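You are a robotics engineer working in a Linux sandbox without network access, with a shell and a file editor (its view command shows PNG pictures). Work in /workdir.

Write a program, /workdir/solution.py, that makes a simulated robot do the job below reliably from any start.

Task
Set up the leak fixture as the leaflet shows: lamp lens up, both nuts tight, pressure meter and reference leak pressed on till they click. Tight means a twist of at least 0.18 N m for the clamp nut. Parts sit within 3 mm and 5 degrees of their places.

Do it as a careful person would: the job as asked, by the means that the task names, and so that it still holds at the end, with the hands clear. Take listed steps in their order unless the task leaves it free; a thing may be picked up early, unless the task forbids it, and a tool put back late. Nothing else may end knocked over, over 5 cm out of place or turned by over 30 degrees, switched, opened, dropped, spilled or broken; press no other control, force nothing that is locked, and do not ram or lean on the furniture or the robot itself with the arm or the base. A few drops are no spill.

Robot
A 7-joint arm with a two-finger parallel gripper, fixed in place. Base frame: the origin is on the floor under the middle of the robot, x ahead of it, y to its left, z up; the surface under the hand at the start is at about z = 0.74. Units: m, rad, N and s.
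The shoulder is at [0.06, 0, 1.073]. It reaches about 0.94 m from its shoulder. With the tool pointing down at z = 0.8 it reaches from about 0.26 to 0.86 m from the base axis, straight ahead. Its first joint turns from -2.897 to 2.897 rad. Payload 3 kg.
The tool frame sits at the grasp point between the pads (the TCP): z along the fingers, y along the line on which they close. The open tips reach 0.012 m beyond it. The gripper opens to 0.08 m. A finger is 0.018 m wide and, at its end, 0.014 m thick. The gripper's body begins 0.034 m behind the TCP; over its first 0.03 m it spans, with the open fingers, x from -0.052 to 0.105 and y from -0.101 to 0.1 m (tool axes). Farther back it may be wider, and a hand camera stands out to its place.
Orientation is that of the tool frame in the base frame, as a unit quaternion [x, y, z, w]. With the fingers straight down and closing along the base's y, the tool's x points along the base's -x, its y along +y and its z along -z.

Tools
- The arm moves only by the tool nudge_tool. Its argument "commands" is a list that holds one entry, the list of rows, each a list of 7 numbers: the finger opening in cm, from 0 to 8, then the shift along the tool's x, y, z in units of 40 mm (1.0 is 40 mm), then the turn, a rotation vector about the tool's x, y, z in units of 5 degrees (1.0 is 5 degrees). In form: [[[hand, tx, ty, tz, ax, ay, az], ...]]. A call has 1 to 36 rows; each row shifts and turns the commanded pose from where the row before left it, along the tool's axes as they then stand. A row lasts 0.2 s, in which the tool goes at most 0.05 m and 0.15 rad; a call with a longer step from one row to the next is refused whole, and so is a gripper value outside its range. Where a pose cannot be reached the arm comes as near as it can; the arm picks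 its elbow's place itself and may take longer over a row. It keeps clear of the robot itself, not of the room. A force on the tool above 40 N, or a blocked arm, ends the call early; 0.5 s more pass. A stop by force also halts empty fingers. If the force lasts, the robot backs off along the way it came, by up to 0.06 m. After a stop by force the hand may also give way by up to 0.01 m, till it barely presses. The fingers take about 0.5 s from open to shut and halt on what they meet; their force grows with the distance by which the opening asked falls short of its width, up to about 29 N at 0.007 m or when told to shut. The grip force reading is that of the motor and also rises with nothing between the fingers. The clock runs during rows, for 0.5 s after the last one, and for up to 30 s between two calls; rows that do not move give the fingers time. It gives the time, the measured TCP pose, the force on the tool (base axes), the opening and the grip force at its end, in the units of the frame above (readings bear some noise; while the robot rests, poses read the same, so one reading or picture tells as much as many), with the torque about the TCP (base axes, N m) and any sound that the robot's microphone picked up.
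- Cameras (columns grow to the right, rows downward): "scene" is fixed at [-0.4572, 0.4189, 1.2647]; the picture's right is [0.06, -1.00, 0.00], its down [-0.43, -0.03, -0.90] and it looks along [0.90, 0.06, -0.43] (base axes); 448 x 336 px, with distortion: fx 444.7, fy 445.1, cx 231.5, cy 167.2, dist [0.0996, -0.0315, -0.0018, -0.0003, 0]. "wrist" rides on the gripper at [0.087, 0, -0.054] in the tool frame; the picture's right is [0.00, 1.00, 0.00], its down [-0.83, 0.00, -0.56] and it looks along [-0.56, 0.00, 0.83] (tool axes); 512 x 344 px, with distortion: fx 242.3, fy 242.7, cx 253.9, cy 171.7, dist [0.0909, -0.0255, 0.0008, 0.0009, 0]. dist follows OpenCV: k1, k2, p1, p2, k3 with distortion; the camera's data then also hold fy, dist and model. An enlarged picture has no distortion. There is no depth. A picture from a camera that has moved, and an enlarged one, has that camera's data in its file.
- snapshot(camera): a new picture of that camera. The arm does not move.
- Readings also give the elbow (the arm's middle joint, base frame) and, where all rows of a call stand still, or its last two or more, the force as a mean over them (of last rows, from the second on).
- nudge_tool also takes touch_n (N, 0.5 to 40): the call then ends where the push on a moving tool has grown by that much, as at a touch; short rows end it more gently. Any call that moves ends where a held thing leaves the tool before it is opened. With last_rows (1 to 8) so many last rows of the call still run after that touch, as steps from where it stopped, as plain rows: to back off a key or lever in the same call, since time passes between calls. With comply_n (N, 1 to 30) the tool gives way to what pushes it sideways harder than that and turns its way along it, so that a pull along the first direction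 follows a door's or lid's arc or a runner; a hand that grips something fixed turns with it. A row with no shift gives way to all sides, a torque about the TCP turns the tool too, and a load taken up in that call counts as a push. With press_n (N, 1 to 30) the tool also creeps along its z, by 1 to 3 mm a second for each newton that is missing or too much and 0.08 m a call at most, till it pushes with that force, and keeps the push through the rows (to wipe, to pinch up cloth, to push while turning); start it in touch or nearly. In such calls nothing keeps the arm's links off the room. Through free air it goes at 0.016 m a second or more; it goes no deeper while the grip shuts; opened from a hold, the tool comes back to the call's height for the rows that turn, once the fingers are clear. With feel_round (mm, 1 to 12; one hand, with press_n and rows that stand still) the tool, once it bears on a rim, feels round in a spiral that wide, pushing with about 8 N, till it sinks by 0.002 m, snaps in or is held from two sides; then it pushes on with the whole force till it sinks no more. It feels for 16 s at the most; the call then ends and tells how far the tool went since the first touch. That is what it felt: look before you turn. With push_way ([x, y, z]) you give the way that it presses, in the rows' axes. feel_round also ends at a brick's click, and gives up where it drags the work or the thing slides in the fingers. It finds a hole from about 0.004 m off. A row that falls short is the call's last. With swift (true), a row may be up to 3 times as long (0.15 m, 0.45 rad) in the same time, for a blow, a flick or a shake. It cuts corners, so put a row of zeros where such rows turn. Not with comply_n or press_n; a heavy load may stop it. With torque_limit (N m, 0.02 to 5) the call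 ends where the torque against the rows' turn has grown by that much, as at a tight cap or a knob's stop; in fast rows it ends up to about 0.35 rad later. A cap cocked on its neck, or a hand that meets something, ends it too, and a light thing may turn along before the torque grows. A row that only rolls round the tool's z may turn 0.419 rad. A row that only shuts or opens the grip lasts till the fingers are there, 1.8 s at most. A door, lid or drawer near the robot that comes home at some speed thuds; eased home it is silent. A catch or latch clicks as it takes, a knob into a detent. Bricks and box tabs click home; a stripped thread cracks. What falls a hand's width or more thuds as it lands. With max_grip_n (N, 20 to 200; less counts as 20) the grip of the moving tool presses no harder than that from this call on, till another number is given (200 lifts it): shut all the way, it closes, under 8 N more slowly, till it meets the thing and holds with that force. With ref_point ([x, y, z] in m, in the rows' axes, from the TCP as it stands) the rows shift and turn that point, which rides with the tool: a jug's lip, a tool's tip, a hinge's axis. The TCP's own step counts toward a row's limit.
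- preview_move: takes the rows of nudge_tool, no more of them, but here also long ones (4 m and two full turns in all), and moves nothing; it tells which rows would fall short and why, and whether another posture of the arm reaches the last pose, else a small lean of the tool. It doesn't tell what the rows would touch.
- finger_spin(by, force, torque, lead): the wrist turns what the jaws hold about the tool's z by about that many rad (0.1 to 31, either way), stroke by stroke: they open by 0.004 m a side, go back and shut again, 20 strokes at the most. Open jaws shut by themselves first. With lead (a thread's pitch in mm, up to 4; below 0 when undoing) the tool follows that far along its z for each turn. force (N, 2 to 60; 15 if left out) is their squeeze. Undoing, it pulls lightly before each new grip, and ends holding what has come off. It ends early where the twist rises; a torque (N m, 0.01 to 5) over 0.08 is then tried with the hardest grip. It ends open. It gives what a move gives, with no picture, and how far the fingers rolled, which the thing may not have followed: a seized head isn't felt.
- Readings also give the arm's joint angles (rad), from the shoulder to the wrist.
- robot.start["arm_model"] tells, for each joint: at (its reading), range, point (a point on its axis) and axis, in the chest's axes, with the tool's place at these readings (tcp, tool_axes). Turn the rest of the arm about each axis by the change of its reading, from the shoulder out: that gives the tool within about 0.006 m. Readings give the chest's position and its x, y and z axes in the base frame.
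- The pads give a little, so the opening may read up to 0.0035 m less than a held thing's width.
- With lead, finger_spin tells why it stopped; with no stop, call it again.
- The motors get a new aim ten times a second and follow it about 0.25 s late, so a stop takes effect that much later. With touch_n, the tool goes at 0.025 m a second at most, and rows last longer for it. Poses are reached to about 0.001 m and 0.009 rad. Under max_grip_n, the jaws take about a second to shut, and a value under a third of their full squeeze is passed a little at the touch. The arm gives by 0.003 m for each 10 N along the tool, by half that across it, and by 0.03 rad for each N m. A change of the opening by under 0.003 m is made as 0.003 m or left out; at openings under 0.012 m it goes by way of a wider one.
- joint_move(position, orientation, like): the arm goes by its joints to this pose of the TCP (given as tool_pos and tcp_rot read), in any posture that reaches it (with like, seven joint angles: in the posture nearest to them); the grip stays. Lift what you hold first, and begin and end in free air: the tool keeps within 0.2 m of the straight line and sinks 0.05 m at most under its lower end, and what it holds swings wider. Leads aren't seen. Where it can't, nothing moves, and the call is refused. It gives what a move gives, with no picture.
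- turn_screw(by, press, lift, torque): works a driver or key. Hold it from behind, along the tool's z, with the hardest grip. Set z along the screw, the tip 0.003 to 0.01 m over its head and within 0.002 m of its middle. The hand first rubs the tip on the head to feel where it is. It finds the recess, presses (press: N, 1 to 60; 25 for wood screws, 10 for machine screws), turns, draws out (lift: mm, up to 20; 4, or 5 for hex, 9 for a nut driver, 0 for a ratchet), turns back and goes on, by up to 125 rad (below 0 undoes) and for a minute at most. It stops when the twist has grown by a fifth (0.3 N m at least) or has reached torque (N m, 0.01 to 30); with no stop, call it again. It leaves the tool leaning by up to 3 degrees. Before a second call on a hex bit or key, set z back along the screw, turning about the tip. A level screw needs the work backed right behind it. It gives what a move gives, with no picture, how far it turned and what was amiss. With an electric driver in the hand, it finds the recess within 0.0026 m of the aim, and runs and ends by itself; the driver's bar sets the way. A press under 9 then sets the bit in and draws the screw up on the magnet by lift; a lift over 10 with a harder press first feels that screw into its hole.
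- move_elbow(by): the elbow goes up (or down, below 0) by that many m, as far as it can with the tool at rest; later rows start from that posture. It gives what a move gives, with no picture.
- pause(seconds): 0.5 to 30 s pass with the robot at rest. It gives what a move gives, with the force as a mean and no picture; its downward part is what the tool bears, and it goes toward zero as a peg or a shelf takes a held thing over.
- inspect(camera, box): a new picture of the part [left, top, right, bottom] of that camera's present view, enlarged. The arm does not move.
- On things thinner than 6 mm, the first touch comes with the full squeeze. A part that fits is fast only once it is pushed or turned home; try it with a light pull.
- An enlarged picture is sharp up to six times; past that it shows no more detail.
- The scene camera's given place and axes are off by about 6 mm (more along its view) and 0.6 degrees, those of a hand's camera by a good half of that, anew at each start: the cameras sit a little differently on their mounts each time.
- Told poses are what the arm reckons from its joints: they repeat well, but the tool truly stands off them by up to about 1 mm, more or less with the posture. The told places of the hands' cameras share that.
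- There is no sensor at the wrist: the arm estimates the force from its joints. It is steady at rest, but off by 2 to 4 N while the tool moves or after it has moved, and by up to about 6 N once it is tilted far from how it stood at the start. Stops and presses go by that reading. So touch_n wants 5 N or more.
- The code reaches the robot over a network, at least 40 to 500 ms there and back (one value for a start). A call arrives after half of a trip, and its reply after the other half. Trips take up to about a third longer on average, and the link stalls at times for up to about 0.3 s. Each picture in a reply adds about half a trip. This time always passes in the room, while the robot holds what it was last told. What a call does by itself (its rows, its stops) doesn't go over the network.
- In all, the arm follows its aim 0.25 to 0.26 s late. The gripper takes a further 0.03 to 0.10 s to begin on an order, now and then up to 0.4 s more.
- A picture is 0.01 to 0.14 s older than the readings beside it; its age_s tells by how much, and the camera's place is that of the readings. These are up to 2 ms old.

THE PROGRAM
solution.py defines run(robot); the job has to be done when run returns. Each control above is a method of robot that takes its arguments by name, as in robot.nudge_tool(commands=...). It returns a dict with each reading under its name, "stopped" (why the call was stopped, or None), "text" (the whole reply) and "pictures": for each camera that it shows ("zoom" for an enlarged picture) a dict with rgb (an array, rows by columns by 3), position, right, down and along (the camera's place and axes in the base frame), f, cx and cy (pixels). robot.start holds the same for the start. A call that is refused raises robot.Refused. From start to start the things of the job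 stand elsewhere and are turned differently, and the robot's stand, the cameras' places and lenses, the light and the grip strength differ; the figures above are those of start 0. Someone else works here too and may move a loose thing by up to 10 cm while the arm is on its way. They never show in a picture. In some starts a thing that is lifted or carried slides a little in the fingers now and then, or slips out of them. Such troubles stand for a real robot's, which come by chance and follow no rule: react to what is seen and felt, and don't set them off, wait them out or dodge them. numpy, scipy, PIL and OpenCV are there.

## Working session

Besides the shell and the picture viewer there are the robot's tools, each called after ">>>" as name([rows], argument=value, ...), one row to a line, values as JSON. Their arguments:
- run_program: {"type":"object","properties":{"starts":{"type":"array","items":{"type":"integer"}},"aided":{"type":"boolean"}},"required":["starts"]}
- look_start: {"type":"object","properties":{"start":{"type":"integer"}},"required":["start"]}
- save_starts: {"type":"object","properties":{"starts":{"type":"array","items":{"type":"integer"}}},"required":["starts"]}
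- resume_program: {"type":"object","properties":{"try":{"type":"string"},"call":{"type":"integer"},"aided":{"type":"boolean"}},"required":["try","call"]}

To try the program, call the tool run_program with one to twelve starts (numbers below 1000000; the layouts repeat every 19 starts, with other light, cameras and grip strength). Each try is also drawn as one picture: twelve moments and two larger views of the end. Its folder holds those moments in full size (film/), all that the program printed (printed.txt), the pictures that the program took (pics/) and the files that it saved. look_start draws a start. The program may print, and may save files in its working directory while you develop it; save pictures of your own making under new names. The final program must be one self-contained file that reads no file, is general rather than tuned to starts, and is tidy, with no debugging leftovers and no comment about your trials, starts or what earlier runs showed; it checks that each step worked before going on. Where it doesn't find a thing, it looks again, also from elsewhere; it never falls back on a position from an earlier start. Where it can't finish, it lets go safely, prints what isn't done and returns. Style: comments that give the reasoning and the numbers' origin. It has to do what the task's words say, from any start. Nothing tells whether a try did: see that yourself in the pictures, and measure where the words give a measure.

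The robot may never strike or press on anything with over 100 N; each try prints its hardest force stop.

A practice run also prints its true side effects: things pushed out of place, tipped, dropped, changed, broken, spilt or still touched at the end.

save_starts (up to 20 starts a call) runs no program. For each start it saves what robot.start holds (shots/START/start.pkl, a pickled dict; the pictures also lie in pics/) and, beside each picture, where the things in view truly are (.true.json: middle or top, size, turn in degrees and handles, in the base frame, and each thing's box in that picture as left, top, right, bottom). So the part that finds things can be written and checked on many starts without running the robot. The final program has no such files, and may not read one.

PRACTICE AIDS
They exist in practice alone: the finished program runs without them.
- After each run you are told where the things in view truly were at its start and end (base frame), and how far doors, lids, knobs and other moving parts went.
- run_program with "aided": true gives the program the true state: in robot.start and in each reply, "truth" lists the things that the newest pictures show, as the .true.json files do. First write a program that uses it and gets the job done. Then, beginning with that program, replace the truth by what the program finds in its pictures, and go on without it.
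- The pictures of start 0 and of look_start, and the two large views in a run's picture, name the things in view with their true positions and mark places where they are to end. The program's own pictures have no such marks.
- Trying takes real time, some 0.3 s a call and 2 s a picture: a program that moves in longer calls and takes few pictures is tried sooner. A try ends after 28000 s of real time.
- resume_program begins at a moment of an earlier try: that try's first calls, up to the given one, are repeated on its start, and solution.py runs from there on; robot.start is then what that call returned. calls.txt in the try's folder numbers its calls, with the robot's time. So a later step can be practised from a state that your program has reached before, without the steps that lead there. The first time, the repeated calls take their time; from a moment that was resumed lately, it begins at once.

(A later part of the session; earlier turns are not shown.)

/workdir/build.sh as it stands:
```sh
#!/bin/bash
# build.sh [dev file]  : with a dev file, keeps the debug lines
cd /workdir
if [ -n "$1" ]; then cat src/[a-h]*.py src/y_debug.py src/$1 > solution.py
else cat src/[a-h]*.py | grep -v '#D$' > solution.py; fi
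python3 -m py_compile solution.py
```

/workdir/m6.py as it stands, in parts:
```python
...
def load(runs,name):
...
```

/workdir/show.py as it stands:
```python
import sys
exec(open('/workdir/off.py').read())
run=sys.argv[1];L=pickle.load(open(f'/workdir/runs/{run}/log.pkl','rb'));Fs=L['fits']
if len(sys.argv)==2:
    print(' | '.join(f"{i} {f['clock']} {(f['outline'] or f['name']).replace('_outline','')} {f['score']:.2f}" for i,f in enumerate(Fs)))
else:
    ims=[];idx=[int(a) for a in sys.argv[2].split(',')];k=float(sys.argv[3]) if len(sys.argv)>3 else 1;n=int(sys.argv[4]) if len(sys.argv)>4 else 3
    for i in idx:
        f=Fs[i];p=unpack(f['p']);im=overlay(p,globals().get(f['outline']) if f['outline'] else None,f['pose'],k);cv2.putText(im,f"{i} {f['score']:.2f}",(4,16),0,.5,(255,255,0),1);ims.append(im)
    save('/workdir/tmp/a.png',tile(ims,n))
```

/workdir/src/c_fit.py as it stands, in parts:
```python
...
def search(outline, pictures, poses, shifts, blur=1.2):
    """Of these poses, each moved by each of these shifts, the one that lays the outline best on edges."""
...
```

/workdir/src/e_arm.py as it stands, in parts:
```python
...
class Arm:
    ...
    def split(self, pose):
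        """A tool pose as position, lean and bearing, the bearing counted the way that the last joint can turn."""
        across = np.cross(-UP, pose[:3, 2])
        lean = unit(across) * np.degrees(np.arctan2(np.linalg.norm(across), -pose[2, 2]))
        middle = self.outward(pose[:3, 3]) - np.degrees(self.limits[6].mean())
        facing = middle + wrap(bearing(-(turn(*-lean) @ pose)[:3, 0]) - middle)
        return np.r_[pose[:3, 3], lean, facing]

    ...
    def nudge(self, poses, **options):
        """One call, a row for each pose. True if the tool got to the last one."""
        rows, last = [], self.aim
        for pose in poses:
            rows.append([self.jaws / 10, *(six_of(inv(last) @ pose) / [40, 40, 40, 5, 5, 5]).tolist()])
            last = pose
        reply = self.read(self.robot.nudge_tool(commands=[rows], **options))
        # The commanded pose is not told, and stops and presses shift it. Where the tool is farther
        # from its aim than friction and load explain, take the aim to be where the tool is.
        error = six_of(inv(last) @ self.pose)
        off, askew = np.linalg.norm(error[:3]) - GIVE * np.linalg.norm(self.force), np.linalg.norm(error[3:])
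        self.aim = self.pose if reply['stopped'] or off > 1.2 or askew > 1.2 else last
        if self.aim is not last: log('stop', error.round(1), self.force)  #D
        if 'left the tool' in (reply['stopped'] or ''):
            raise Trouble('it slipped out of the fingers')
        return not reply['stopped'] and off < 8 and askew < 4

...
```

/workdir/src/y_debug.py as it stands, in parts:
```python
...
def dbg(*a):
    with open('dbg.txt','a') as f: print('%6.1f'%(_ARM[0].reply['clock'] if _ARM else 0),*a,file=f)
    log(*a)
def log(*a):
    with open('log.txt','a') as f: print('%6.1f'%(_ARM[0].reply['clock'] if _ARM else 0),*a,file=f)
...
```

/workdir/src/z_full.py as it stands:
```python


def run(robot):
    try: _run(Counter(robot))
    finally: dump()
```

>>> resume_program(try="047_start67", call=334, aided=true)

```text
start 67: the program ran to its end; ended at 1107 s after 43 calls; force stops 0; side effects: none; picture: runs/051_start67/film.png
truly, at the start (base frame, m): nylon nest middle [0.62, 0.551, 0.758], turned -22.0 degrees; seal ring middle [0.421, 0.666, 0.755], turned 101.0 degrees; deck lamp middle [0.249, 0.578, 0.757], turned -25.0 degrees; test bell middle [0.391, 0.446, 0.755], turned 143.0 degrees; clamp bar middle [0.873, 0.092, 0.747], turned 11.0 degrees; pressure meter middle [0.552, 0.163, 0.759], turned 22.0 degrees; reference leak middle [0.727, 0.19, 0.751], turned 142.0 degrees; clamp nut middle [0.777, 0.363, 0.75], turned -99.0 degrees; clamp nut middle [0.705, 0.125, 0.75], turned -139.0 degrees
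truly, at the end (base frame, m): nylon nest middle [0.611, 0.4, 0.778], turned -45.0 degrees; seal ring middle [0.612, 0.399, 0.788], turned -179.0 degrees; deck lamp middle [0.611, 0.4, 0.792], turned -69.0 degrees; test bell middle [0.612, 0.399, 0.806], turned 107.0 degrees; clamp bar middle [0.611, 0.4, 0.829], turned -45.0 degrees; pressure meter middle [0.518, 0.419, 0.788], turned -174.0 degrees; reference leak middle [0.631, 0.306, 0.79], turned -126.0 degrees; clamp nut middle [0.661, 0.35, 0.846], turned -146.0 degrees; clamp nut middle [0.562, 0.449, 0.846], turned -133.0 degrees; seal rest middle [0.421, 0.666, 0.746], turned 11.0 degrees; leaflet middle [0.875, 0.561, 0.873], turned -39.0 degrees
nut on the red side [-140.0]
0.1 0.035 2 the twist at the wrist rose to [-137.0]
0.18 0.017 2 the twist at the wrist rose to [-137.0]
0.22 1.03 4 the twist at the wrist rose to [-139.0]
0.26 0.017 2 the twist at the wrist rose to [-139.0]
0.3 0.942 3 the twist at the wrist rose to [-140.0]
0.35 3.438 5 the twist at the wrist rose to [-144.0]
0.45 3.997 3  [-146.0]
nut on the blue side [-128.0]
0.1 0.017 2 the twist at the wrist rose to [-125.0]
0.18 0.0 2 the twist at the wrist rose to [-127.0]
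0.22 0.017 2 the twist at the wrist rose to [-128.0]
0.26 0.035 2 the twist at the wrist rose to [-129.0]
0.3 0.017 2 the twist at the wrist rose to [-130.0]
0.35 0.017 2 the twist at the wrist rose to [-130.0]
0.45 3.997 5  [-133.0]
```

```bash
cd /workdir && ./build.sh z_full.py && cat > tmp/sum.sh <<'EOF'
#!/bin/bash
# sum.sh RUN
for d in /workdir/runs/$1_start*; do echo "$(basename $d) tight:$(grep -c 'spun.*True' $d/dbg.txt) snap:$(grep -cE 'heard.*(snap|click)' $d/log.txt) thud:$(grep -c 'thud' $d/log.txt) elbow:$(grep -c ' elbow ' $d/dbg.txt)/$(grep -c 'reposed' $d/dbg.txt) aside:$(grep ' aside ' $d/dbg.txt | awk '{printf "%s,",$NF}') drawn:$(grep -c drawn $d/dbg.txt) ins:$(grep -cE ' (in|hook) ' $d/dbg.txt) minfix:$(grep ' fixture ' $d/dbg.txt | awk '{print $NF}' | sort -n | head -2 | tr '\n' ' ')minplaced:$(grep PLACED $d/dbg.txt | awk '{print $NF}' | sort -n | head -2| tr '\n' ' ')mingauge:$(grep ' gauge ' $d/dbg.txt | awk '{print $NF}' | sort -n | head -2| tr '\n' ' ')"; done
EOF
chmod +x tmp/sum.sh
```

```text
(no output)
```

>>> run_program(starts=[69,70,71,72,73,74,75,76,77,78,79,80])

```text
start 69: the program ran to its end; ended at 153 s after 106 calls; force stops 0; side effects: none; picture: runs/052_start69/film.png
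truly, at the start (base frame, m): nylon nest middle [0.237, 0.509, 0.758], turned -103.0 degrees; seal ring middle [0.303, 0.826, 0.755], turned 138.0 degrees; deck lamp middle [0.416, 0.324, 0.757], turned 111.0 degrees; test bell middle [0.332, 0.619, 0.755], turned 64.0 degrees; clamp bar middle [0.672, 0.335, 0.747], turned 130.0 degrees; pressure meter middle [0.754, 0.398, 0.759], turned 131.0 degrees; reference leak middle [0.699, 0.512, 0.751], turned -12.0 degrees; clamp nut middle [0.627, 0.282, 0.75], turned 141.0 degrees; clamp nut middle [0.688, 0.436, 0.75], turned 68.0 degrees
truly, at the end (base frame, m): nylon nest middle [0.506, 0.506, 0.778], turned -45.0 degrees; seal ring middle [0.311, 0.812, 0.755], turned 134.0 degrees; deck lamp middle [0.416, 0.324, 0.757], turned 111.0 degrees; test bell middle [0.332, 0.619, 0.755], turned 64.0 degrees; clamp bar middle [0.672, 0.335, 0.747], turned 130.0 degrees; pressure meter middle [0.754, 0.398, 0.759], turned 131.0 degrees; reference leak middle [0.699, 0.512, 0.751], turned -12.0 degrees; clamp nut middle [0.627, 0.282, 0.75], turned 141.0 degrees; clamp nut middle [0.688, 0.436, 0.75], turned 68.0 degrees
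fit the seal ring: the fingers did not shut on it
fit the seal ring: the fingers did not shut on it
fit the seal ring: it is not where it was
Stopped: the seal ring was not found. Not done: fit the seal ring; fit the lamp; fit the bell; fit the bar; fit the nut on the blue side; fit the nut on the red side; tighten the nut on the blue side; tighten the nut on the red side; retighten the nut on the blue side; fit the pressure meter; fit the reference leak.

start 70: the program ran to its end; ended at 793 s after 308 calls; force stops 0; side effects: none; picture: runs/052_start70/film.png
truly, at the start (base frame, m): nylon nest middle [0.385, 0.378, 0.758], turned -163.0 degrees; seal ring middle [0.183, 0.633, 0.755], turned 170.0 degrees; deck lamp middle [0.402, 0.602, 0.757], turned -60.0 degrees; test bell middle [0.34, 0.773, 0.755], turned 47.0 degrees; clamp bar middle [0.848, 0.348, 0.747], turned -24.0 degrees; pressure meter middle [0.762, 0.151, 0.759], turned -147.0 degrees; reference leak middle [0.555, 0.137, 0.751], turned 177.0 degrees; clamp nut middle [0.428, 0.249, 0.75], turned -179.0 degrees; clamp nut middle [0.679, 0.195, 0.75], turned -75.0 degrees
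truly, at the end (base frame, m): nylon nest middle [0.54, 0.47, 0.778], turned 135.0 degrees; seal ring middle [0.541, 0.471, 0.788], turned 180.0 degrees; deck lamp middle [0.541, 0.469, 0.792], turned -56.0 degrees; test bell middle [0.54, 0.469, 0.806], turned -37.0 degrees; clamp bar middle [0.541, 0.469, 0.829], turned -45.0 degrees; pressure meter middle [0.448, 0.49, 0.788], turned 24.0 degrees; reference leak middle [0.561, 0.377, 0.79], turned -41.0 degrees; clamp nut middle [0.59, 0.421, 0.846], turned 166.0 degrees; clamp nut middle [0.491, 0.52, 0.846], turned -72.0 degrees
The fixture is set up.

start 71: the program ran to its end; ended at 736 s after 325 calls; force stops 0; side effects: none; picture: runs/052_start71/film.png
truly, at the start (base frame, m): nylon nest middle [0.406, 0.564, 0.758], turned 24.0 degrees; seal ring middle [0.304, 0.676, 0.755], turned 131.0 degrees; deck lamp middle [0.639, 0.516, 0.757], turned -40.0 degrees; test bell middle [0.49, 0.655, 0.755], turned 75.0 degrees; clamp bar middle [0.517, 0.267, 0.747], turned 124.0 degrees; pressure meter middle [0.416, 0.374, 0.759], turned -22.0 degrees; reference leak middle [0.734, 0.467, 0.751], turned -125.0 degrees; clamp nut middle [0.781, 0.421, 0.75], turned 122.0 degrees; clamp nut middle [0.643, 0.278, 0.75], turned -139.0 degrees
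truly, at the end (base frame, m): nylon nest middle [0.577, 0.434, 0.778], turned -45.0 degrees; seal ring middle [0.577, 0.435, 0.788], turned 92.0 degrees; deck lamp middle [0.576, 0.434, 0.792], turned -77.0 degrees; test bell middle [0.576, 0.436, 0.806], turned 22.0 degrees; clamp bar middle [0.576, 0.436, 0.829], turned 135.0 degrees; pressure meter middle [0.483, 0.455, 0.788], turned 108.0 degrees; reference leak middle [0.596, 0.342, 0.79], turned -19.0 degrees; clamp nut middle [0.626, 0.385, 0.846], turned 72.0 degrees; clamp nut middle [0.527, 0.484, 0.846], turned -90.0 degrees
fit the seal ring: it does not sit right
The fixture is set up.

start 72: the program ran to its end; ended at 760 s after 301 calls; force stops 0; side effects: none; picture: runs/052_start72/film.png
truly, at the start (base frame, m): nylon nest middle [0.53, 0.605, 0.758], turned 0.0 degrees; seal ring middle [0.362, 0.757, 0.755], turned 98.0 degrees; deck lamp middle [0.759, 0.364, 0.757], turned -156.0 degrees; test bell middle [0.424, 0.669, 0.755], turned 158.0 degrees; clamp bar middle [0.753, 0.143, 0.747], turned 60.0 degrees; pressure meter middle [0.736, 0.272, 0.759], turned 158.0 degrees; reference leak middle [0.855, 0.256, 0.751], turned 72.0 degrees; clamp nut middle [0.718, 0.454, 0.75], turned -169.0 degrees; clamp nut middle [0.481, 0.347, 0.75], turned -3.0 degrees
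truly, at the end (base frame, m): nylon nest middle [0.576, 0.434, 0.778], turned -45.0 degrees; seal ring middle [0.576, 0.435, 0.788], turned -179.0 degrees; deck lamp middle [0.576, 0.435, 0.792], turned 175.0 degrees; test bell middle [0.576, 0.434, 0.806], turned 104.0 degrees; clamp bar middle [0.576, 0.436, 0.829], turned -45.0 degrees; pressure meter middle [0.483, 0.455, 0.788], turned -79.0 degrees; reference leak middle [0.596, 0.342, 0.79], turned -19.0 degrees; clamp nut middle [0.626, 0.385, 0.846], turned -18.0 degrees; clamp nut middle [0.527, 0.484, 0.846], turned -20.0 degrees
The fixture is set up.

start 73: the program ran to its end; ended at 821 s after 315 calls; force stops 0; side effects: none; picture: runs/052_start73/film.png
truly, at the start (base frame, m): nylon nest middle [0.455, 0.556, 0.758], turned -160.0 degrees; seal ring middle [0.367, 0.665, 0.755], turned 136.0 degrees; deck lamp middle [0.434, 0.35, 0.757], turned -44.0 degrees; test bell middle [0.726, 0.484, 0.755], turned 148.0 degrees; clamp bar middle [0.826, 0.362, 0.747], turned -33.0 degrees; pressure meter middle [0.849, 0.165, 0.759], turned 169.0 degrees; reference leak middle [0.744, 0.238, 0.751], turned 56.0 degrees; clamp nut middle [0.658, 0.221, 0.75], turned 128.0 degrees; clamp nut middle [0.683, 0.049, 0.75], turned 120.0 degrees; seal rest middle [0.367, 0.665, 0.746], turned 46.0 degrees
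truly, at the end (base frame, m): nylon nest middle [0.611, 0.4, 0.778], turned 135.0 degrees; seal ring middle [0.611, 0.4, 0.788], turned 96.0 degrees; deck lamp middle [0.61, 0.399, 0.792], turned -80.0 degrees; test bell middle [0.61, 0.399, 0.806], turned 136.0 degrees; clamp bar middle [0.612, 0.4, 0.829], turned -45.0 degrees; pressure meter middle [0.518, 0.419, 0.788], turned -164.0 degrees; reference leak middle [0.631, 0.306, 0.79], turned -63.0 degrees; clamp nut middle [0.661, 0.35, 0.846], turned 75.0 degrees; clamp nut middle [0.562, 0.449, 0.846], turned 136.0 degrees
fit the reference leak: it slipped out of the fingers
The fixture is set up.

start 74: the program ran to its end; ended at 794 s after 321 calls; force stops 0; side effects: none; picture: runs/052_start74/film.png
truly, at the start (base frame, m): nylon nest middle [0.374, 0.587, 0.758], turned -168.0 degrees; seal ring middle [0.387, 0.732, 0.755], turned 105.0 degrees; deck lamp middle [0.523, 0.62, 0.757], turned 59.0 degrees; test bell middle [0.158, 0.629, 0.755], turned -67.0 degrees; clamp bar middle [0.485, 0.219, 0.747], turned 173.0 degrees; pressure meter middle [0.462, 0.36, 0.759], turned 145.0 degrees; reference leak middle [0.76, 0.413, 0.751], turned -19.0 degrees; clamp nut middle [0.664, 0.523, 0.75], turned 81.0 degrees; clamp nut middle [0.74, 0.263, 0.75], turned -49.0 degrees
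truly, at the end (base frame, m): nylon nest middle [0.541, 0.471, 0.778], turned 135.0 degrees; seal ring middle [0.541, 0.471, 0.788], turned 171.0 degrees; deck lamp middle [0.541, 0.47, 0.792], turned 14.0 degrees; test bell middle [0.541, 0.471, 0.806], turned -135.0 degrees; clamp bar middle [0.541, 0.471, 0.829], turned 135.0 degrees; pressure meter middle [0.448, 0.49, 0.788], turned -77.0 degrees; reference leak middle [0.561, 0.377, 0.79], turned -18.0 degrees; clamp nut middle [0.59, 0.421, 0.846], turned -135.0 degrees; clamp nut middle [0.491, 0.52, 0.846], turned -40.0 degrees
fit the seal ring: it does not sit right
The fixture is set up.

start 75: the program ran to its end; ended at 755 s after 332 calls; force stops 0; side effects: none; picture: runs/052_start75/film.png
truly, at the start (base frame, m): nylon nest middle [0.413, 0.63, 0.758], turned -141.0 degrees; seal ring middle [0.362, 0.726, 0.755], turned 169.0 degrees; deck lamp middle [0.534, 0.578, 0.757], turned -4.0 degrees; test bell middle [0.344, 0.492, 0.755], turned -43.0 degrees; clamp bar middle [0.86, 0.35, 0.747], turned 129.0 degrees; pressure meter middle [0.692, 0.468, 0.759], turned 31.0 degrees; reference leak middle [0.709, 0.188, 0.751], turned 24.0 degrees; clamp nut middle [0.53, 0.126, 0.75], turned -129.0 degrees; clamp nut middle [0.826, 0.22, 0.75], turned -48.0 degrees
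truly, at the end (base frame, m): nylon nest middle [0.576, 0.435, 0.778], turned 135.0 degrees; seal ring middle [0.576, 0.435, 0.788], turned 85.0 degrees; deck lamp middle [0.575, 0.436, 0.792], turned -49.0 degrees; test bell middle [0.576, 0.435, 0.806], turned -95.0 degrees; clamp bar middle [0.576, 0.434, 0.829], turned -45.0 degrees; pressure meter middle [0.483, 0.455, 0.788], turned 10.0 degrees; reference leak middle [0.596, 0.342, 0.79], turned -39.0 degrees; clamp nut middle [0.527, 0.484, 0.846], turned -129.0 degrees; clamp nut middle [0.626, 0.385, 0.846], turned -75.0 degrees
fit the nest: it is not between the fingers
fit the nest: it is not where it was
fit the lamp: it does not sit right
fit the bar: it is not where it was
The fixture is set up.

start 76: the program ran to its end; ended at 799 s after 346 calls; force stops 0; side effects: none; picture: runs/052_start76/film.png
truly, at the start (base frame, m): nylon nest middle [0.302, 0.602, 0.758], turned 61.0 degrees; seal ring middle [0.233, 0.748, 0.755], turned 157.0 degrees; deck lamp middle [0.132, 0.661, 0.757], turned 36.0 degrees; test bell middle [0.455, 0.704, 0.755], turned -133.0 degrees; clamp bar middle [0.805, 0.28, 0.747], turned 77.0 degrees; pressure meter middle [0.607, 0.147, 0.759], turned 138.0 degrees; reference leak middle [0.595, 0.336, 0.751], turned 59.0 degrees; clamp nut middle [0.644, 0.577, 0.75], turned 132.0 degrees; clamp nut middle [0.697, 0.521, 0.75], turned -71.0 degrees
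truly, at the end (base frame, m): nylon nest middle [0.506, 0.506, 0.778], turned -45.0 degrees; seal ring middle [0.506, 0.506, 0.788], turned 171.0 degrees; deck lamp middle [0.505, 0.506, 0.792], turned 37.0 degrees; test bell middle [0.505, 0.506, 0.806], turned 159.0 degrees; clamp bar middle [0.506, 0.505, 0.829], turned 135.0 degrees; pressure meter middle [0.412, 0.525, 0.788], turned -57.0 degrees; reference leak middle [0.525, 0.412, 0.79], turned -18.0 degrees; clamp nut middle [0.555, 0.456, 0.846], turned 74.0 degrees; clamp nut middle [0.456, 0.555, 0.846], turned -76.0 degrees
fit the lamp: it slipped out of the fingers
fit the bar: it slipped out of the fingers
The fixture is set up.

start 77: the program ran to its end; ended at 853 s after 314 calls; force stops 0; side effects: none; picture: runs/052_start77/film.png
truly, at the start (base frame, m): nylon nest middle [0.365, 0.572, 0.758], turned -93.0 degrees; seal ring middle [0.214, 0.558, 0.755], turned 172.0 degrees; deck lamp middle [0.383, 0.462, 0.757], turned -45.0 degrees; test bell middle [0.455, 0.7, 0.755], turned -66.0 degrees; clamp bar middle [0.66, 0.292, 0.747], turned 33.0 degrees; pressure meter middle [0.715, 0.448, 0.759], turned 133.0 degrees; reference leak middle [0.773, 0.263, 0.751], turned 22.0 degrees; clamp nut middle [0.912, 0.25, 0.75], turned -119.0 degrees; clamp nut middle [0.831, 0.242, 0.75], turned 118.0 degrees
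truly, at the end (base frame, m): nylon nest middle [0.576, 0.435, 0.778], turned -45.0 degrees; seal ring middle [0.577, 0.436, 0.788], turned 105.0 degrees; deck lamp middle [0.575, 0.435, 0.792], turned -97.0 degrees; test bell middle [0.576, 0.434, 0.806], turned -23.0 degrees; clamp bar middle [0.576, 0.436, 0.829], turned -45.0 degrees; pressure meter middle [0.483, 0.455, 0.788], turned 136.0 degrees; reference leak middle [0.596, 0.342, 0.79], turned -18.0 degrees; clamp nut middle [0.626, 0.385, 0.846], turned -11.0 degrees; clamp nut middle [0.527, 0.484, 0.846], turned 118.0 degrees
The fixture is set up.

start 78: the program ran to its end; ended at 785 s after 288 calls; force stops 0; side effects: none; picture: runs/052_start78/film.png
truly, at the start (base frame, m): nylon nest middle [0.439, 0.74, 0.758], turned -106.0 degrees; seal ring middle [0.22, 0.755, 0.755], turned 120.0 degrees; deck lamp middle [0.575, 0.58, 0.757], turned -23.0 degrees; test bell middle [0.256, 0.633, 0.755], turned 107.0 degrees; clamp bar middle [0.755, 0.149, 0.747], turned -99.0 degrees; pressure meter middle [0.429, 0.411, 0.759], turned -124.0 degrees; reference leak middle [0.674, 0.501, 0.751], turned 40.0 degrees; clamp nut middle [0.584, 0.362, 0.75], turned 74.0 degrees; clamp nut middle [0.567, 0.293, 0.75], turned 139.0 degrees
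truly, at the end (base frame, m): nylon nest middle [0.505, 0.506, 0.778], turned -45.0 degrees; seal ring middle [0.504, 0.506, 0.788], turned -180.0 degrees; deck lamp middle [0.504, 0.505, 0.792], turned 11.0 degrees; test bell middle [0.504, 0.506, 0.806], turned 118.0 degrees; clamp bar middle [0.506, 0.506, 0.829], turned 135.0 degrees; pressure meter middle [0.412, 0.525, 0.788], turned 8.0 degrees; reference leak middle [0.525, 0.412, 0.79], turned -18.0 degrees; clamp nut middle [0.555, 0.456, 0.846], turned 121.0 degrees; clamp nut middle [0.456, 0.555, 0.846], turned 142.0 degrees
The fixture is set up.

start 79: the program ran to its end; ended at 712 s after 307 calls; force stops 0; side effects: none; picture: runs/052_start79/film.png
truly, at the start (base frame, m): nylon nest middle [0.435, 0.562, 0.758], turned 105.0 degrees; seal ring middle [0.341, 0.476, 0.755], turned 159.0 degrees; deck lamp middle [0.638, 0.524, 0.757], turned 95.0 degrees; test bell middle [0.342, 0.7, 0.755], turned -1.0 degrees; clamp bar middle [0.448, 0.191, 0.747], turned -113.0 degrees; pressure meter middle [0.708, 0.251, 0.759], turned -64.0 degrees; reference leak middle [0.776, 0.021, 0.751], turned 136.0 degrees; clamp nut middle [0.695, 0.471, 0.75], turned -168.0 degrees; clamp nut middle [0.779, 0.228, 0.75], turned 172.0 degrees
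truly, at the end (base frame, m): nylon nest middle [0.612, 0.4, 0.778], turned -45.0 degrees; seal ring middle [0.611, 0.401, 0.788], turned 91.0 degrees; deck lamp middle [0.611, 0.4, 0.792], turned 82.0 degrees; test bell middle [0.612, 0.4, 0.806], turned -62.0 degrees; clamp bar middle [0.611, 0.4, 0.829], turned 135.0 degrees; pressure meter middle [0.518, 0.419, 0.788], turned 129.0 degrees; reference leak middle [0.631, 0.306, 0.79], turned -33.0 degrees; clamp nut middle [0.661, 0.35, 0.846], turned -1.0 degrees; clamp nut middle [0.562, 0.449, 0.846], turned 169.0 degrees
fit the nest: it is not between the fingers
fit the nest: it is not where it was
The fixture is set up.

start 80: the program ran to its end; ended at 772 s after 305 calls; force stops 0; side effects: none; picture: runs/052_start80/film.png
truly, at the start (base frame, m): nylon nest middle [0.481, 0.523, 0.758], turned -77.0 degrees; seal ring middle [0.251, 0.525, 0.755], turned 147.0 degrees; deck lamp middle [0.683, 0.497, 0.757], turned -112.0 degrees; test bell middle [0.403, 0.709, 0.755], turned 107.0 degrees; clamp bar middle [0.825, 0.28, 0.747], turned 141.0 degrees; pressure meter middle [0.775, 0.224, 0.759], turned 35.0 degrees; reference leak middle [0.529, 0.201, 0.751], turned -50.0 degrees; clamp nut middle [0.794, 0.036, 0.75], turned 90.0 degrees; clamp nut middle [0.699, 0.254, 0.75], turned -169.0 degrees; seal rest middle [0.251, 0.525, 0.746], turned 57.0 degrees
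truly, at the end (base frame, m): nylon nest middle [0.611, 0.399, 0.778], turned -45.0 degrees; seal ring middle [0.611, 0.399, 0.788], turned 88.0 degrees; deck lamp middle [0.61, 0.399, 0.792], turned 123.0 degrees; test bell middle [0.611, 0.399, 0.806], turned 55.0 degrees; clamp bar middle [0.611, 0.399, 0.829], turned 135.0 degrees; pressure meter middle [0.518, 0.419, 0.788], turned -90.0 degrees; reference leak middle [0.631, 0.306, 0.79], turned -43.0 degrees; clamp nut middle [0.562, 0.449, 0.846], turned 113.0 degrees; clamp nut middle [0.661, 0.35, 0.846], turned -145.0 degrees
fit the nut on the blue side: it slipped out of the fingers
The fixture is set up.
```

```bash
cd /workdir; tmp/sum.sh 052; awk '$1>45' runs/052_start69/dbg.txt | cut -c1-130; grep -E 'line_up|recognise|rest ' runs/052_start69/log.txt | awk '$1>45' | cut -c1-150; python3 - <<'EOF'
import pickle
F=pickle.load(open('/workdir/runs/052_start69/log.pkl','rb'))['fits']
for i,f in enumerate(F):
    if 'ring' in str(f['outline']): print(i,round(f['clock'],1),round(float(f['score']),2),(f['pose'][:3,3]).round(),end=' | ')
EOF
```

```text
052_start69 tight:0 snap:0 thud:0 elbow:1/0 aside: drawn:0 ins:1 minfix:0.89 0.94 minplaced:0.92 mingauge:0.25 0.94 
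052_start70 tight:3 snap:2 thud:0 elbow:3/0 aside:0, drawn:0 ins:9 minfix:0.72 0.8 minplaced:0.89 0.9 mingauge:0.91 0.95 
052_start71 tight:3 snap:2 thud:0 elbow:0/0 aside:91, drawn:0 ins:9 minfix:0.62 0.71 minplaced:0.81 0.83 mingauge:0.79 0.83 
052_start72 tight:3 snap:2 thud:0 elbow:3/0 aside:91, drawn:0 ins:9 minfix:0.72 0.83 minplaced:0.89 0.89 mingauge:0.94 0.94 
052_start73 tight:3 snap:2 thud:0 elbow:3/0 aside:91, drawn:1 ins:9 minfix:0.82 0.83 minplaced:0.86 0.91 mingauge:0.9 0.94 
052_start74 tight:3 snap:2 thud:0 elbow:3/0 aside:91, drawn:0 ins:9 minfix:0.7 0.78 minplaced:0.78 0.86 mingauge:0.9 0.92 
052_start75 tight:3 snap:2 thud:0 elbow:1/0 aside:0, drawn:1 ins:9 minfix:0.72 0.73 minplaced:0.89 0.9 mingauge:0.0 0.62 
052_start76 tight:3 snap:2 thud:0 elbow:4/0 aside:91, drawn:0 ins:9 minfix:0.0 0.0 minplaced:0.13 0.23 mingauge:0.83 0.9 
052_start77 tight:3 snap:2 thud:0 elbow:3/0 aside:0,91, drawn:0 ins:9 minfix:0.73 0.78 minplaced:0.88 0.91 mingauge:0.79 0.95 
052_start78 tight:3 snap:2 thud:0 elbow:1/0 aside:91, drawn:0 ins:9 minfix:0.74 0.82 minplaced:0.84 0.91 mingauge:0.88 0.91 
052_start79 tight:3 snap:2 thud:0 elbow:4/0 aside: drawn:0 ins:9 minfix:0.7 0.82 minplaced:0.9 0.91 mingauge:0.0 0.92 
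052_start80 tight:3 snap:2 thud:0 elbow:4/0 aside: drawn:0 ins:9 minfix:0.69 0.81 minplaced:0.0 0.88 mingauge:0.87 0.91 
  47.3 hold 0.78 [-0.2 -0.   0.1  0.   0.   0. ]
  47.3 fixture [ 0.82  1.91 -0.02 -0.02 -0.12  0.02] 0.94
  53.1 in [ 0.7 -0.1  0.4 -0.   0.4 -0.2] [ 1.2 -1.3 10.2]
  57.6 PLACED nest [ 0.5 -0.3  0.4  0.   0.2 -0. ] 0.92
  57.6 plan seal ring True (-1, 0, 12.0) 0.0 29 r 859
  67.0 gauge seal ring [ 1.4  1.6 -0.4  0.   0.   0. ] 0.98
  77.4 closed 0.0 20.0 [ 2.4 -0.1 -1. ]
  78.2 TROUBLE the fingers did not shut on it
  80.0 plan seal ring True (-1, 15, 12.0) 0.0 31 r 861
  87.0 gauge seal ring [ 4.  -8.4  0.3  0.   0.  -0. ] 0.99
  95.3 closed 0.0 26.0 [ 0.5 -0.2  1. ]
  96.3 TROUBLE the fingers did not shut on it
  98.2 plan seal ring True (-1, 15, 12.0) 0.0 20 r 854
 105.3 gauge seal ring [-2.9  4.6  0.1  0.   0.   0. ] 0.25
 105.3 TROUBLE it is not where it was
  49.0 line_up [-0.32  0.67  0.1 ]
  50.0 line_up [ 0.55 -0.03 -0.6 ]
  67.0 recognise [('seal ring', 0, 0.98)] [301. 825. 740.]
  67.0 rest [302.1 826.6 739.3   0.    0.   48. ] 1.0
  69.3 line_up [-0.43  3.14 -6.44]
  70.2 line_up [-0.34  3.32 -5.68]
  87.0 recognise [('seal ring', 0, 0.99)] [302. 827. 740.]
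  89.3 line_up [ 0.45 -0.21  0.61]
 105.3 recognise [] [306. 818. 740.]
 110.5 recognise [] [308. 812. 740.]
 114.3 recognise [] [308. 811. 740.]
 114.3 recognise [] [872. 321. 740.]
 119.2 recognise [] [307. 811. 740.]
 125.2 recognise [] [ 608. -148.  740.]
 125.2 recognise [] [715. 474. 740.]
 131.2 recognise [] [290. 810. 740.]
 131.2 recognise [] [551. 317. 740.]
 145.0 recognise [] [309. 813. 740.]
 149.3 recognise [] [309. 809. 740.]
3 5.4 0.99 [301. 825. 753.] | 4 5.4 0.42 [296. 838. 741.] | 77 67.0 0.98 [302. 827. 753.] | 78 67.0 0.16 [307. 837. 741.] | 79 87.0 0.99 [306. 818. 753.] | 80 87.0 0.16 [315. 831. 740.] | 81 105.3 0.25 [303. 823. 753.] | 82 105.3 0.13 [316. 818. 739.] | 83 110.5 0.16 [309. 810. 752.] | 84 110.5 0.24 [311. 816. 739.] | 85 114.3 0.12 [310. 804. 753.] | 86 114.3 0.22 [309. 817. 740.] | 91 119.2 0.16 [307. 807. 753.] | 92 119.2 0.16 [311. 816. 739.] | 108 131.2 0.26 [306. 819. 753.] | 109 131.2 0.0 [305. 821. 740.] | 114 145.0 0.19 [310. 807. 753.] | 115 145.0 0.17 [310. 817. 740.] | 116 149.3 0.28 [302. 819. 753.] | 117 149.3 0.17 [322. 813. 739.] | 
```

```bash
cd /workdir && python3 show.py 052_start69 77,79,81,83,85,114 1 3; grep -E '^ *(6[7-9]|7[0-9]|8[7-9]|9[0-7])\.[0-9] ' runs/052_start69/log.txt | sed -E "s/\[[-0-9., ]+\] Q/ Q/; s/nudge_tool//" | cut -c1-200
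```

```text
  67.0 stop [ 1.9 -1.1  0.6  0.3  0.3 -0.1] [ 1.7 -1.2 -0.4]
  67.0 recognise [('seal ring', 0, 0.98)] [301. 825. 740.]
  67.0 gauge seal ring [ 1.4  1.6 -0.4  0.   0.   0. ] 0.98
  67.0 rest [302.1 826.6 739.3   0.    0.   48. ] 1.0
  67.0 #51  {} 6 -> 69.3 0.0131 0.1 [1.5, -0.8, 1.3]  Q 1.18 1.44 0.2 0.52 -0.09 1.01 0.97 EQ 
  69.3 stop [ 0.4 -1.9 -6.8 -0.  -0.1 -0.3] [ 1.5 -0.8  1.3]
  69.3 line_up [-0.43  3.14 -6.44]
  69.3 #53  {} 1 -> 70.2 0.0131 0.1 [1.8, -1.7, 0.6]  Q 1.18 1.45 0.2 0.51 -0.09 1.02 0.97 EQ 
  70.2 stop [ 0.3 -1.5 -6.5 -0.1 -0.  -0. ] [ 1.8 -1.7  0.6]
  70.2 line_up [-0.34  3.32 -5.68]
  70.2 #55  {} 1 -> 71.2 0.0131 0.0 [2.5, -1.7, 1.4]  Q 1.19 1.47 0.2 0.48 -0.08 1.02 0.97 EQ 
  71.2 stop [ 1.4 -1.9 -4.1  0.  -0.1 -0. ] [ 2.5 -1.7  1.4]
  71.2 #56  {'touch_n': 6} 6 -> 73.2 0.0131 0.1 [3.0, 0.2, 0.8]  Q 1.2 1.46 0.14 0.5 -0.03 1.0 0.95 EQ 
  73.2 #57  {} 4 -> 74.6 0.0131 0.1 [1.8, 1.5, -1.6]  Q 1.18 1.32 0.14 0.77 -0.01 0.88 0.94 EQ 
  74.6 #58  {'touch_n': 6} 3 -> 75.8 0.0131 0.1 [2.6, 0.0, -1.0]  Q 1.18 1.32 0.14 0.77 -0.01 0.88 0.94 EQ 
  75.8 #59  {'max_grip_n': 20} 1 -> 77.4 0.0 20.0 [2.4, -0.1, -1.0]  Q 1.18 1.32 0.14 0.77 -0.01 0.88 0.94 EQ 
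  77.4 closed 0.0 20.0 [ 2.4 -0.1 -1. ]
  77.4 #60  {} 1 -> 78.2 0.013 0.0 [2.3, 0.0, -1.2]  Q 1.18 1.32 0.14 0.77 -0.01 0.88 0.94 EQ 
  78.2 TROUBLE the fingers did not shut on it
  78.2 #61  {} 6 -> 80.0 0.013 0.1 [1.2, 0.4, -1.4]  Q 1.17 1.2 0.14 0.87 -0.01 0.9 0.95 EQ 
  87.0 recognise [('seal ring', 0, 0.99)] [302. 827. 740.]
  87.0 gauge seal ring [ 4.  -8.4  0.3  0.   0.  -0. ] 0.99
  87.0 #65  {} 6 -> 89.3 0.013 0.0 [2.3, -0.1, 1.4]  Q 1.14 1.28 0.19 0.9 -0.14 0.66 0.45 EQ 
  89.3 line_up [ 0.45 -0.21  0.61]
  89.3 #67  {'touch_n': 6} 6 -> 91.2 0.013 0.1 [1.9, -0.5, 0.6]  Q 1.14 1.3 0.19 0.88 -0.14 0.66 0.45 EQ 
  91.2 #68  {} 4 -> 92.7 0.013 0.0 [1.0, 2.2, -1.6]  Q 1.12 1.26 0.2 0.94 -0.14 0.62 0.44 EQ 
  92.7 #69  {'touch_n': 6} 5 -> 94.3 0.013 0.0 [0.7, -0.2, 0.7]  Q 1.12 1.28 0.2 0.93 -0.14 0.62 0.44 EQ 
  94.3 #70  {'max_grip_n': 20} 1 -> 95.3 0.0 26.0 [0.5, -0.2, 1.0]  Q 1.12 1.28 0.2 0.93 -0.14 0.62 0.44 EQ 
  95.3 closed 0.0 26.0 [ 0.5 -0.2  1. ]
  95.3 #71  {} 1 -> 96.3 0.013 0.1 [0.7, -0.3, 0.8]  Q 1.12 1.28 0.2 0.93 -0.14 0.62 0.44 EQ 
  96.3 TROUBLE the fingers did not shut on it
  96.3 #72  {} 6 -> 98.2 0.013 0.0 [1.2, 1.6, -0.9]  Q 1.1 1.16 0.2 1.03 -0.14 0.65 0.44 EQ 
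```

View /workdir/tmp/a.png

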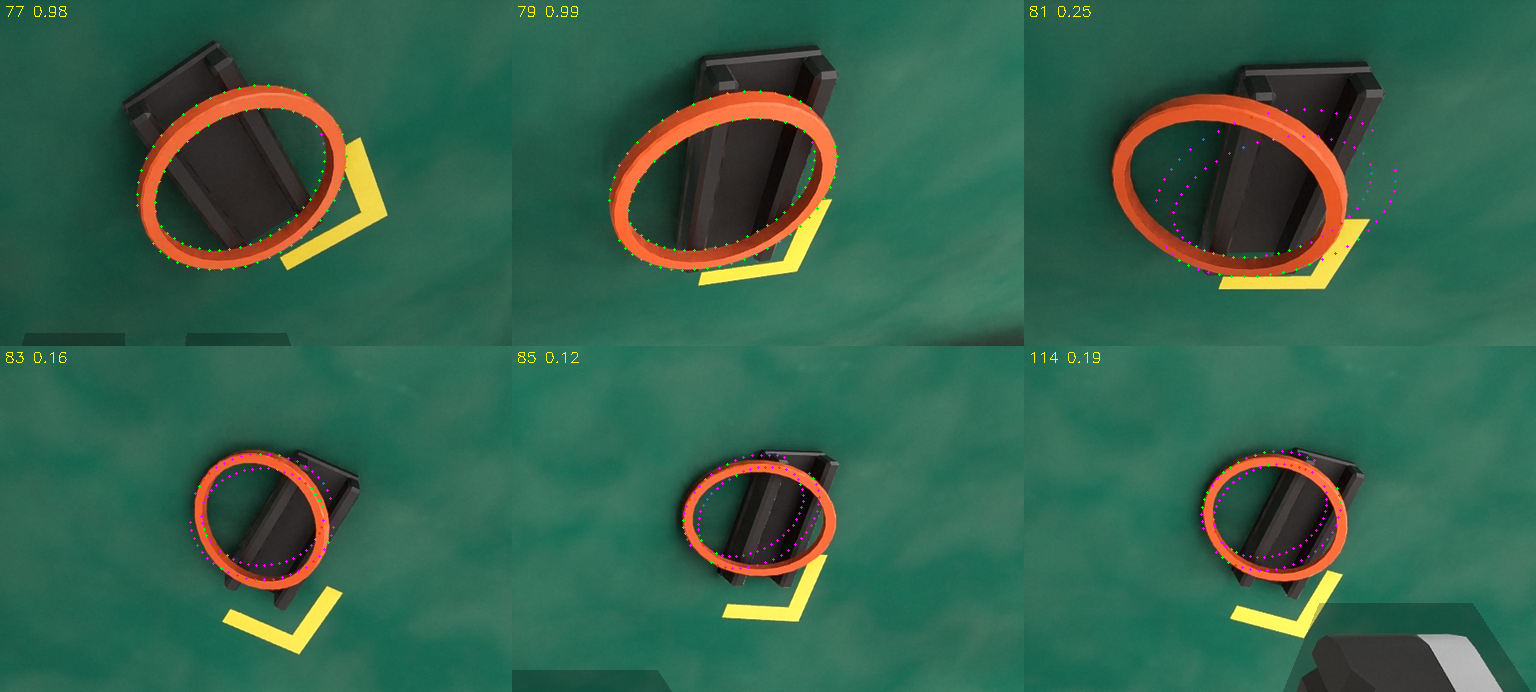

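```bash
cd /workdir && for s in 71 74; do echo == $s; grep -A7 -m1 'plan seal' runs/052_start$s/dbg.txt | cut -c1-110; grep -E 'tamp|PLACED seal' runs/052_start$s/dbg.txt | tail -3; done; echo == 75; grep -A9 -m1 'plan lamp' runs/052_start75/dbg.txt | cut -c1-110; echo == 76;  grep -B8 -A5 'fixture.* 0.0$' runs/052_start76/dbg.txt | cut -c1-110; echo; grep -h -A1 -E ' hook ' runs/047*/dbg.txt runs/052*/dbg.txt | grep -v '^--' | cut -c7-75 | paste - - | sed 's/PLACED seal ring//' | cut -c1-120
```

```text
== 71
  59.3 plan seal ring True (1, 0, 12.0) 0.0 9 r 717
  67.2 gauge seal ring [3.2 1.1 0.  0.  0.  0. ] 1.0
  76.0 closed 4.1 23.2 [ 0.6 -1.   1.4]
  83.8 fixture [ 0.14  0.15 -0.21 -0.01  0.01  0.05] 0.94
  91.0 hook 7.0 [-0.5  0.9 10.8  7.8  0.4  0.1]
  94.4 PLACED seal ring [-0.6  0.2  6.9 11.5 -3.8 -0.2] 0.96
  94.4 TROUBLE it does not sit right
  98.8 fixture [ 0.09  0.07  0.48 -0.01 -0.15 -0.12] 0.62
 107.7 tamp [0.1 0.8 0. ] [ 0.  -1.1  1.2]
 119.1 tamp [0.1 0.1 0.4] [ 0.2 -0.4  1.2]
 120.7 PLACED seal ring [ 1.6  0.3  0.2 -0.2 -0.3 -0. ] 0.92
== 74
  66.9 plan seal ring True (-1, 0, 12.0) 0.0 10 r 801
  73.6 gauge seal ring [ 1.5  0.2 -1.   0.   0.   0. ] 0.93
  83.2 closed 4.4 24.3 [ 1.1 -0.7 -0.2]
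  90.4 fixture [-0.2  -0.43 -0.1  -0.07 -0.2   0.03] 0.9
  97.8 hook 7.4 [ 1.2  0.5 11.6 -7.6 -0.2  0.3]
 101.9 PLACED seal ring [-0.4  0.4 12.4 -7.9  1.6  0.2] 0.78
 101.9 TROUBLE it does not sit right
 106.4 fixture [0.02 0.12 0.26 0.1  0.06 0.  ] 0.7
 114.8 tamp [-0.2  0.   0.5] [-0.3 -0.6  1.4]
 126.6 tamp [-0.4 -0.1  0.6] [ 0.  -1.5  1.7]
 128.2 PLACED seal ring [ 0.6 -0.4  0.3 -0.   0.  -0. ] 0.98
== 75
 115.8 plan lamp True (0, 0) 0 3 r 746
 119.1 gauge lamp [ 0.9  0.3 -0.6  0.   0.   0. ] 0.99
 124.7 closed 41.3 24.9 [ 1.3 -0.6  0.7]
 130.2 fixture [ 0.08 -0.26 -0.21 -0.03 -0.   -0.13] 0.96
 135.3 in [ 0.5 -0.   2.4  0.3  0.   0.4] [-0.6 -2.3  8.6]
 138.8 PLACED lamp [-1.7  0.9  1.5 -0.  -0.1 -0. ] 1.0
 138.8 TROUBLE it does not sit right
 142.9 PLACED lamp [-0.8  1.7  1.3 -0.3  0.2  0. ] 0.99
 142.9 plan bell True (0, 0) 0 6 r 567
 147.9 gauge bell [ 0.5  0.4 -0.7  0.   0.   0. ] 0.9
== 76
 173.7 elbow [ 1.243  0.644 -0.389  1.834  0.026  0.583  1.061]
 178.0 gauge bar [-1.9 -0.5  0.9  0.   0.   0.2] 1.0
 182.8 closed 23.6 30.7 [-0.9 -0.4  1.2]
 185.9 TROUBLE it slipped out of the fingers
 191.1 PLACED bar [ 0.6 -2.3 -1.5 -0.6 -0.  -0.6] 0.13
 205.1 plan bar True (25, 0) 0 37 r 810
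 210.6 gauge bar [-1.3  0.3 -0.6  0.   0.   0.2] 1.0
 215.5 closed 23.6 31.3 [-1.8 -0.3  1.5]
 222.5 fixture [-0.  0.  0.  0.  0.  0.] 0.0
 223.9 fixture [-0.  0.  0.  0.  0.  0.] 0.0
 230.6 hold 0.55 [-0. -0. -0.  0. -0.  0.]
 230.6 in [ 0.1 -0.5  0.9  0.  -0.1  0.1] [-4.4 -2.8 11.5]
 234.9 PLACED bar [-0.5 -0.3  0.6 -0.3 -0.2  0.2] 0.94
 234.9 plan nut True (15, 0) 0 6 r 824
 241.1 gauge nut [ 0.4 -1.6  0.7  0.   0.  -0. ] 1.0

 hook 7.2 [ 0.  -1.2 11.2 -8.1 -0.2  0.3]	  [ 0.4 -1.   0.5 -0.1 -0.2  0. ] 0.96
 hook 6.4 [ 0.3  1.4 11.3  6.8 -0.2 -0.1]	  [-0.   0.4  0.6  0.  -0.4 -0. ] 0.98
 hook 6.5 [-0.  -0.9 12.  -6.7  0.1  0.1]	  [-0.4 -0.2  0.3 -0.  -0.2 -0. ] 0.98
 hook 7.1 [-0.3  1.7 11.4  7.5  0.4  0.4]	  [-0.1 -0.3  0.4  0.  -0.  -0. ] 0.98
 hook 7.4 [ 0.5  0.9 12.3  7.9  0.1 -0.1]	  [ 1.  -0.9  0.2 -0.  -0.2  0. ] 0.98
 hook 6.5 [-0.   1.2 11.3  7.   0.   0.1]	  [ 0.7  0.2  0.5  0.  -0.  -0. ] 0.98
 hook 6.8 [ 0.7 -0.2 10.2 -7.3 -0.5  0.1]	  [ 0.2 -1.6  0.4  0.  -0.2  0. ] 1.0
 hook 7.0 [ 0.1  0.9 11.7  6.9  0.4  0.1]	  [ 0.5  1.5  0.4  0.  -0.3 -0. ] 0.94
 hook 7.5 [ 0.1 -1.3 11.6 -7.7  0.2 -0.4]	  [ 0.7  0.3  0.2 -0.   0.2  0. ] 0.98
 hook 6.4 [ 0.1 -1.1 10.8 -6.2  0.4 -0.2]	  [-0.1 -1.6  0.6  0.1 -0.3 -0. ] 0.9
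 hook 7.5 [-0.7 -0.8 11.1 -7.4  0.2  0.3]	  [-0.5 -0.2  0.5 -0.  -0.2 -0. ] 0.92
 hook 6.4 [-0.3 -0.4 11.5 -6.5  0.1 -0.3]	  [ 0.  -0.8  0.7 -0.  -0.  -0. ] 0.96
 hook 6.8 [-0.  -1.  11.4 -7.   0.2 -0.1]	  [ 0.5  0.1  0.8 -0.1 -0.3 -0. ] 0.96
 hook 7.0 [-0.5  0.9 10.8  7.8  0.4  0.1]	  [-0.6  0.2  6.9 11.5 -3.8 -0.2] 0.96
 hook 7.8 [ 0.1 -0.6 11.9 -7.6 -0.   0.1]	  [ 0.3 -0.4  0.2 -0.2 -0.  -0. ] 0.96
 hook 7.6 [ 0.5  1.5 11.8  8.6  0.2 -0. ]	  [ 0.7  0.   0.5  0.  -0.2 -0. ] 1.0
 hook 7.4 [ 1.2  0.5 11.6 -7.6 -0.2  0.3]	  [-0.4  0.4 12.4 -7.9  1.6  0.2] 0.78
 hook 7.9 [ 1.   1.2 11.9  8.5  0.   0.3]	  [-0.1  0.6  0.3  0.1 -0.1 -0. ] 1.0
 hook 6.7 [-0.1 -0.9 11.4 -7.  -0.7  0.1]	  [-0.1 -0.7  0.4  0.   0.  -0. ] 0.98
 hook 6.8 [-0.3  0.4 11.5  6.9  0.  -0.3]	  [ 0.2  0.5  0.6 -0.1 -0.2  0. ] 0.98
 hook 7.0 [ 0.8 -0.7 10.8 -7.7  0.3  0.1]	  [ 0.  -0.7  0.4 -0.1 -0.1  0. ] 0.96
 hook 6.8 [-0.3  1.1 11.6  7.4  0.  -0.2]	  [-0.6  0.7  0.5 -0.1 -0.2 -0. ] 0.98
 hook 7.0 [-0.6  1.1 11.3  7.4 -0.  -0.1]	  [-0.2  0.4  0.6  0.1 -0.  -0. ] 0.98
```

```bash
cd /workdir && python3 - <<'EOF'
import glob,re,numpy as np,pickle
np.set_printoptions(suppress=True,linewidth=200)
D={}
for f in glob.glob('runs/047*/dbg.txt')+glob.glob('runs/052*/dbg.txt'):
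    for l in open(f):
        m=re.search(r'PLACED (.*) \[(.*)\] ([\d.]+)',l)
        if m and float(m[3])>.55:
            v=np.array(m[2].split(),float)
            if abs(v[2])<5: D.setdefault(m[1],[]).append(v)
for k,v in D.items():
    v=np.array(v);h=np.hypot(v[:,0],v[:,1]);print(k,len(v),'z mean',v[:,2].mean().round(2),v[:,2].min(),v[:,2].max(),'lat',h.mean().round(2),h.max().round(2),'tilt',np.hypot(v[:,3],v[:,4]).max().round(1))
F=pickle.load(open('/workdir/runs/052_start76/log.pkl','rb'))['fits']
print([(i,f['clock'],f['outline'],round(float(f['score']),2)) for i,f in enumerate(F) if 220<f['clock']<236])
EOF
```

```text
nest 24 z mean 0.2 -0.3 0.7 lat 0.56 1.0 tilt 0.4
seal ring 23 z mean 0.44 0.2 0.8 lat 0.83 1.63 tilt 0.4
lamp 24 z mean 0.81 0.4 1.5 lat 1.1 1.92 tilt 0.4
bell 23 z mean 1.12 0.6 1.4 lat 0.91 1.75 tilt 0.7
bar 23 z mean 0.47 0.1 1.0 lat 0.62 1.3 tilt 0.9
nut 46 z mean -0.22 -1.9 0.5 lat 0.31 0.81 tilt 0.7
pressure meter 23 z mean 1.67 0.2 2.5 lat 0.5 1.06 tilt 0.8
reference leak 23 z mean -0.42 -1.1 0.2 lat 0.34 2.85 tilt 0.6
[(161, 222.5, 'bar_outline', 0.81), (162, 222.5, 'fixture_outline', 0.0), (163, 223.9, 'bar_outline', 0.83), (164, 223.9, 'fixture_outline', 0.0), (165, 230.6, 'bar_outline', 0.37), (166, 230.6, 'bar_outline', 0.33), (167, 234.9, 'bar_outline', 0.91), (168, 234.9, 'bar_outline', 0.94)]
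```

```bash
cd /workdir && python3 show.py 052_start76 162,164,165 1 3
```

```text
(no output)
```

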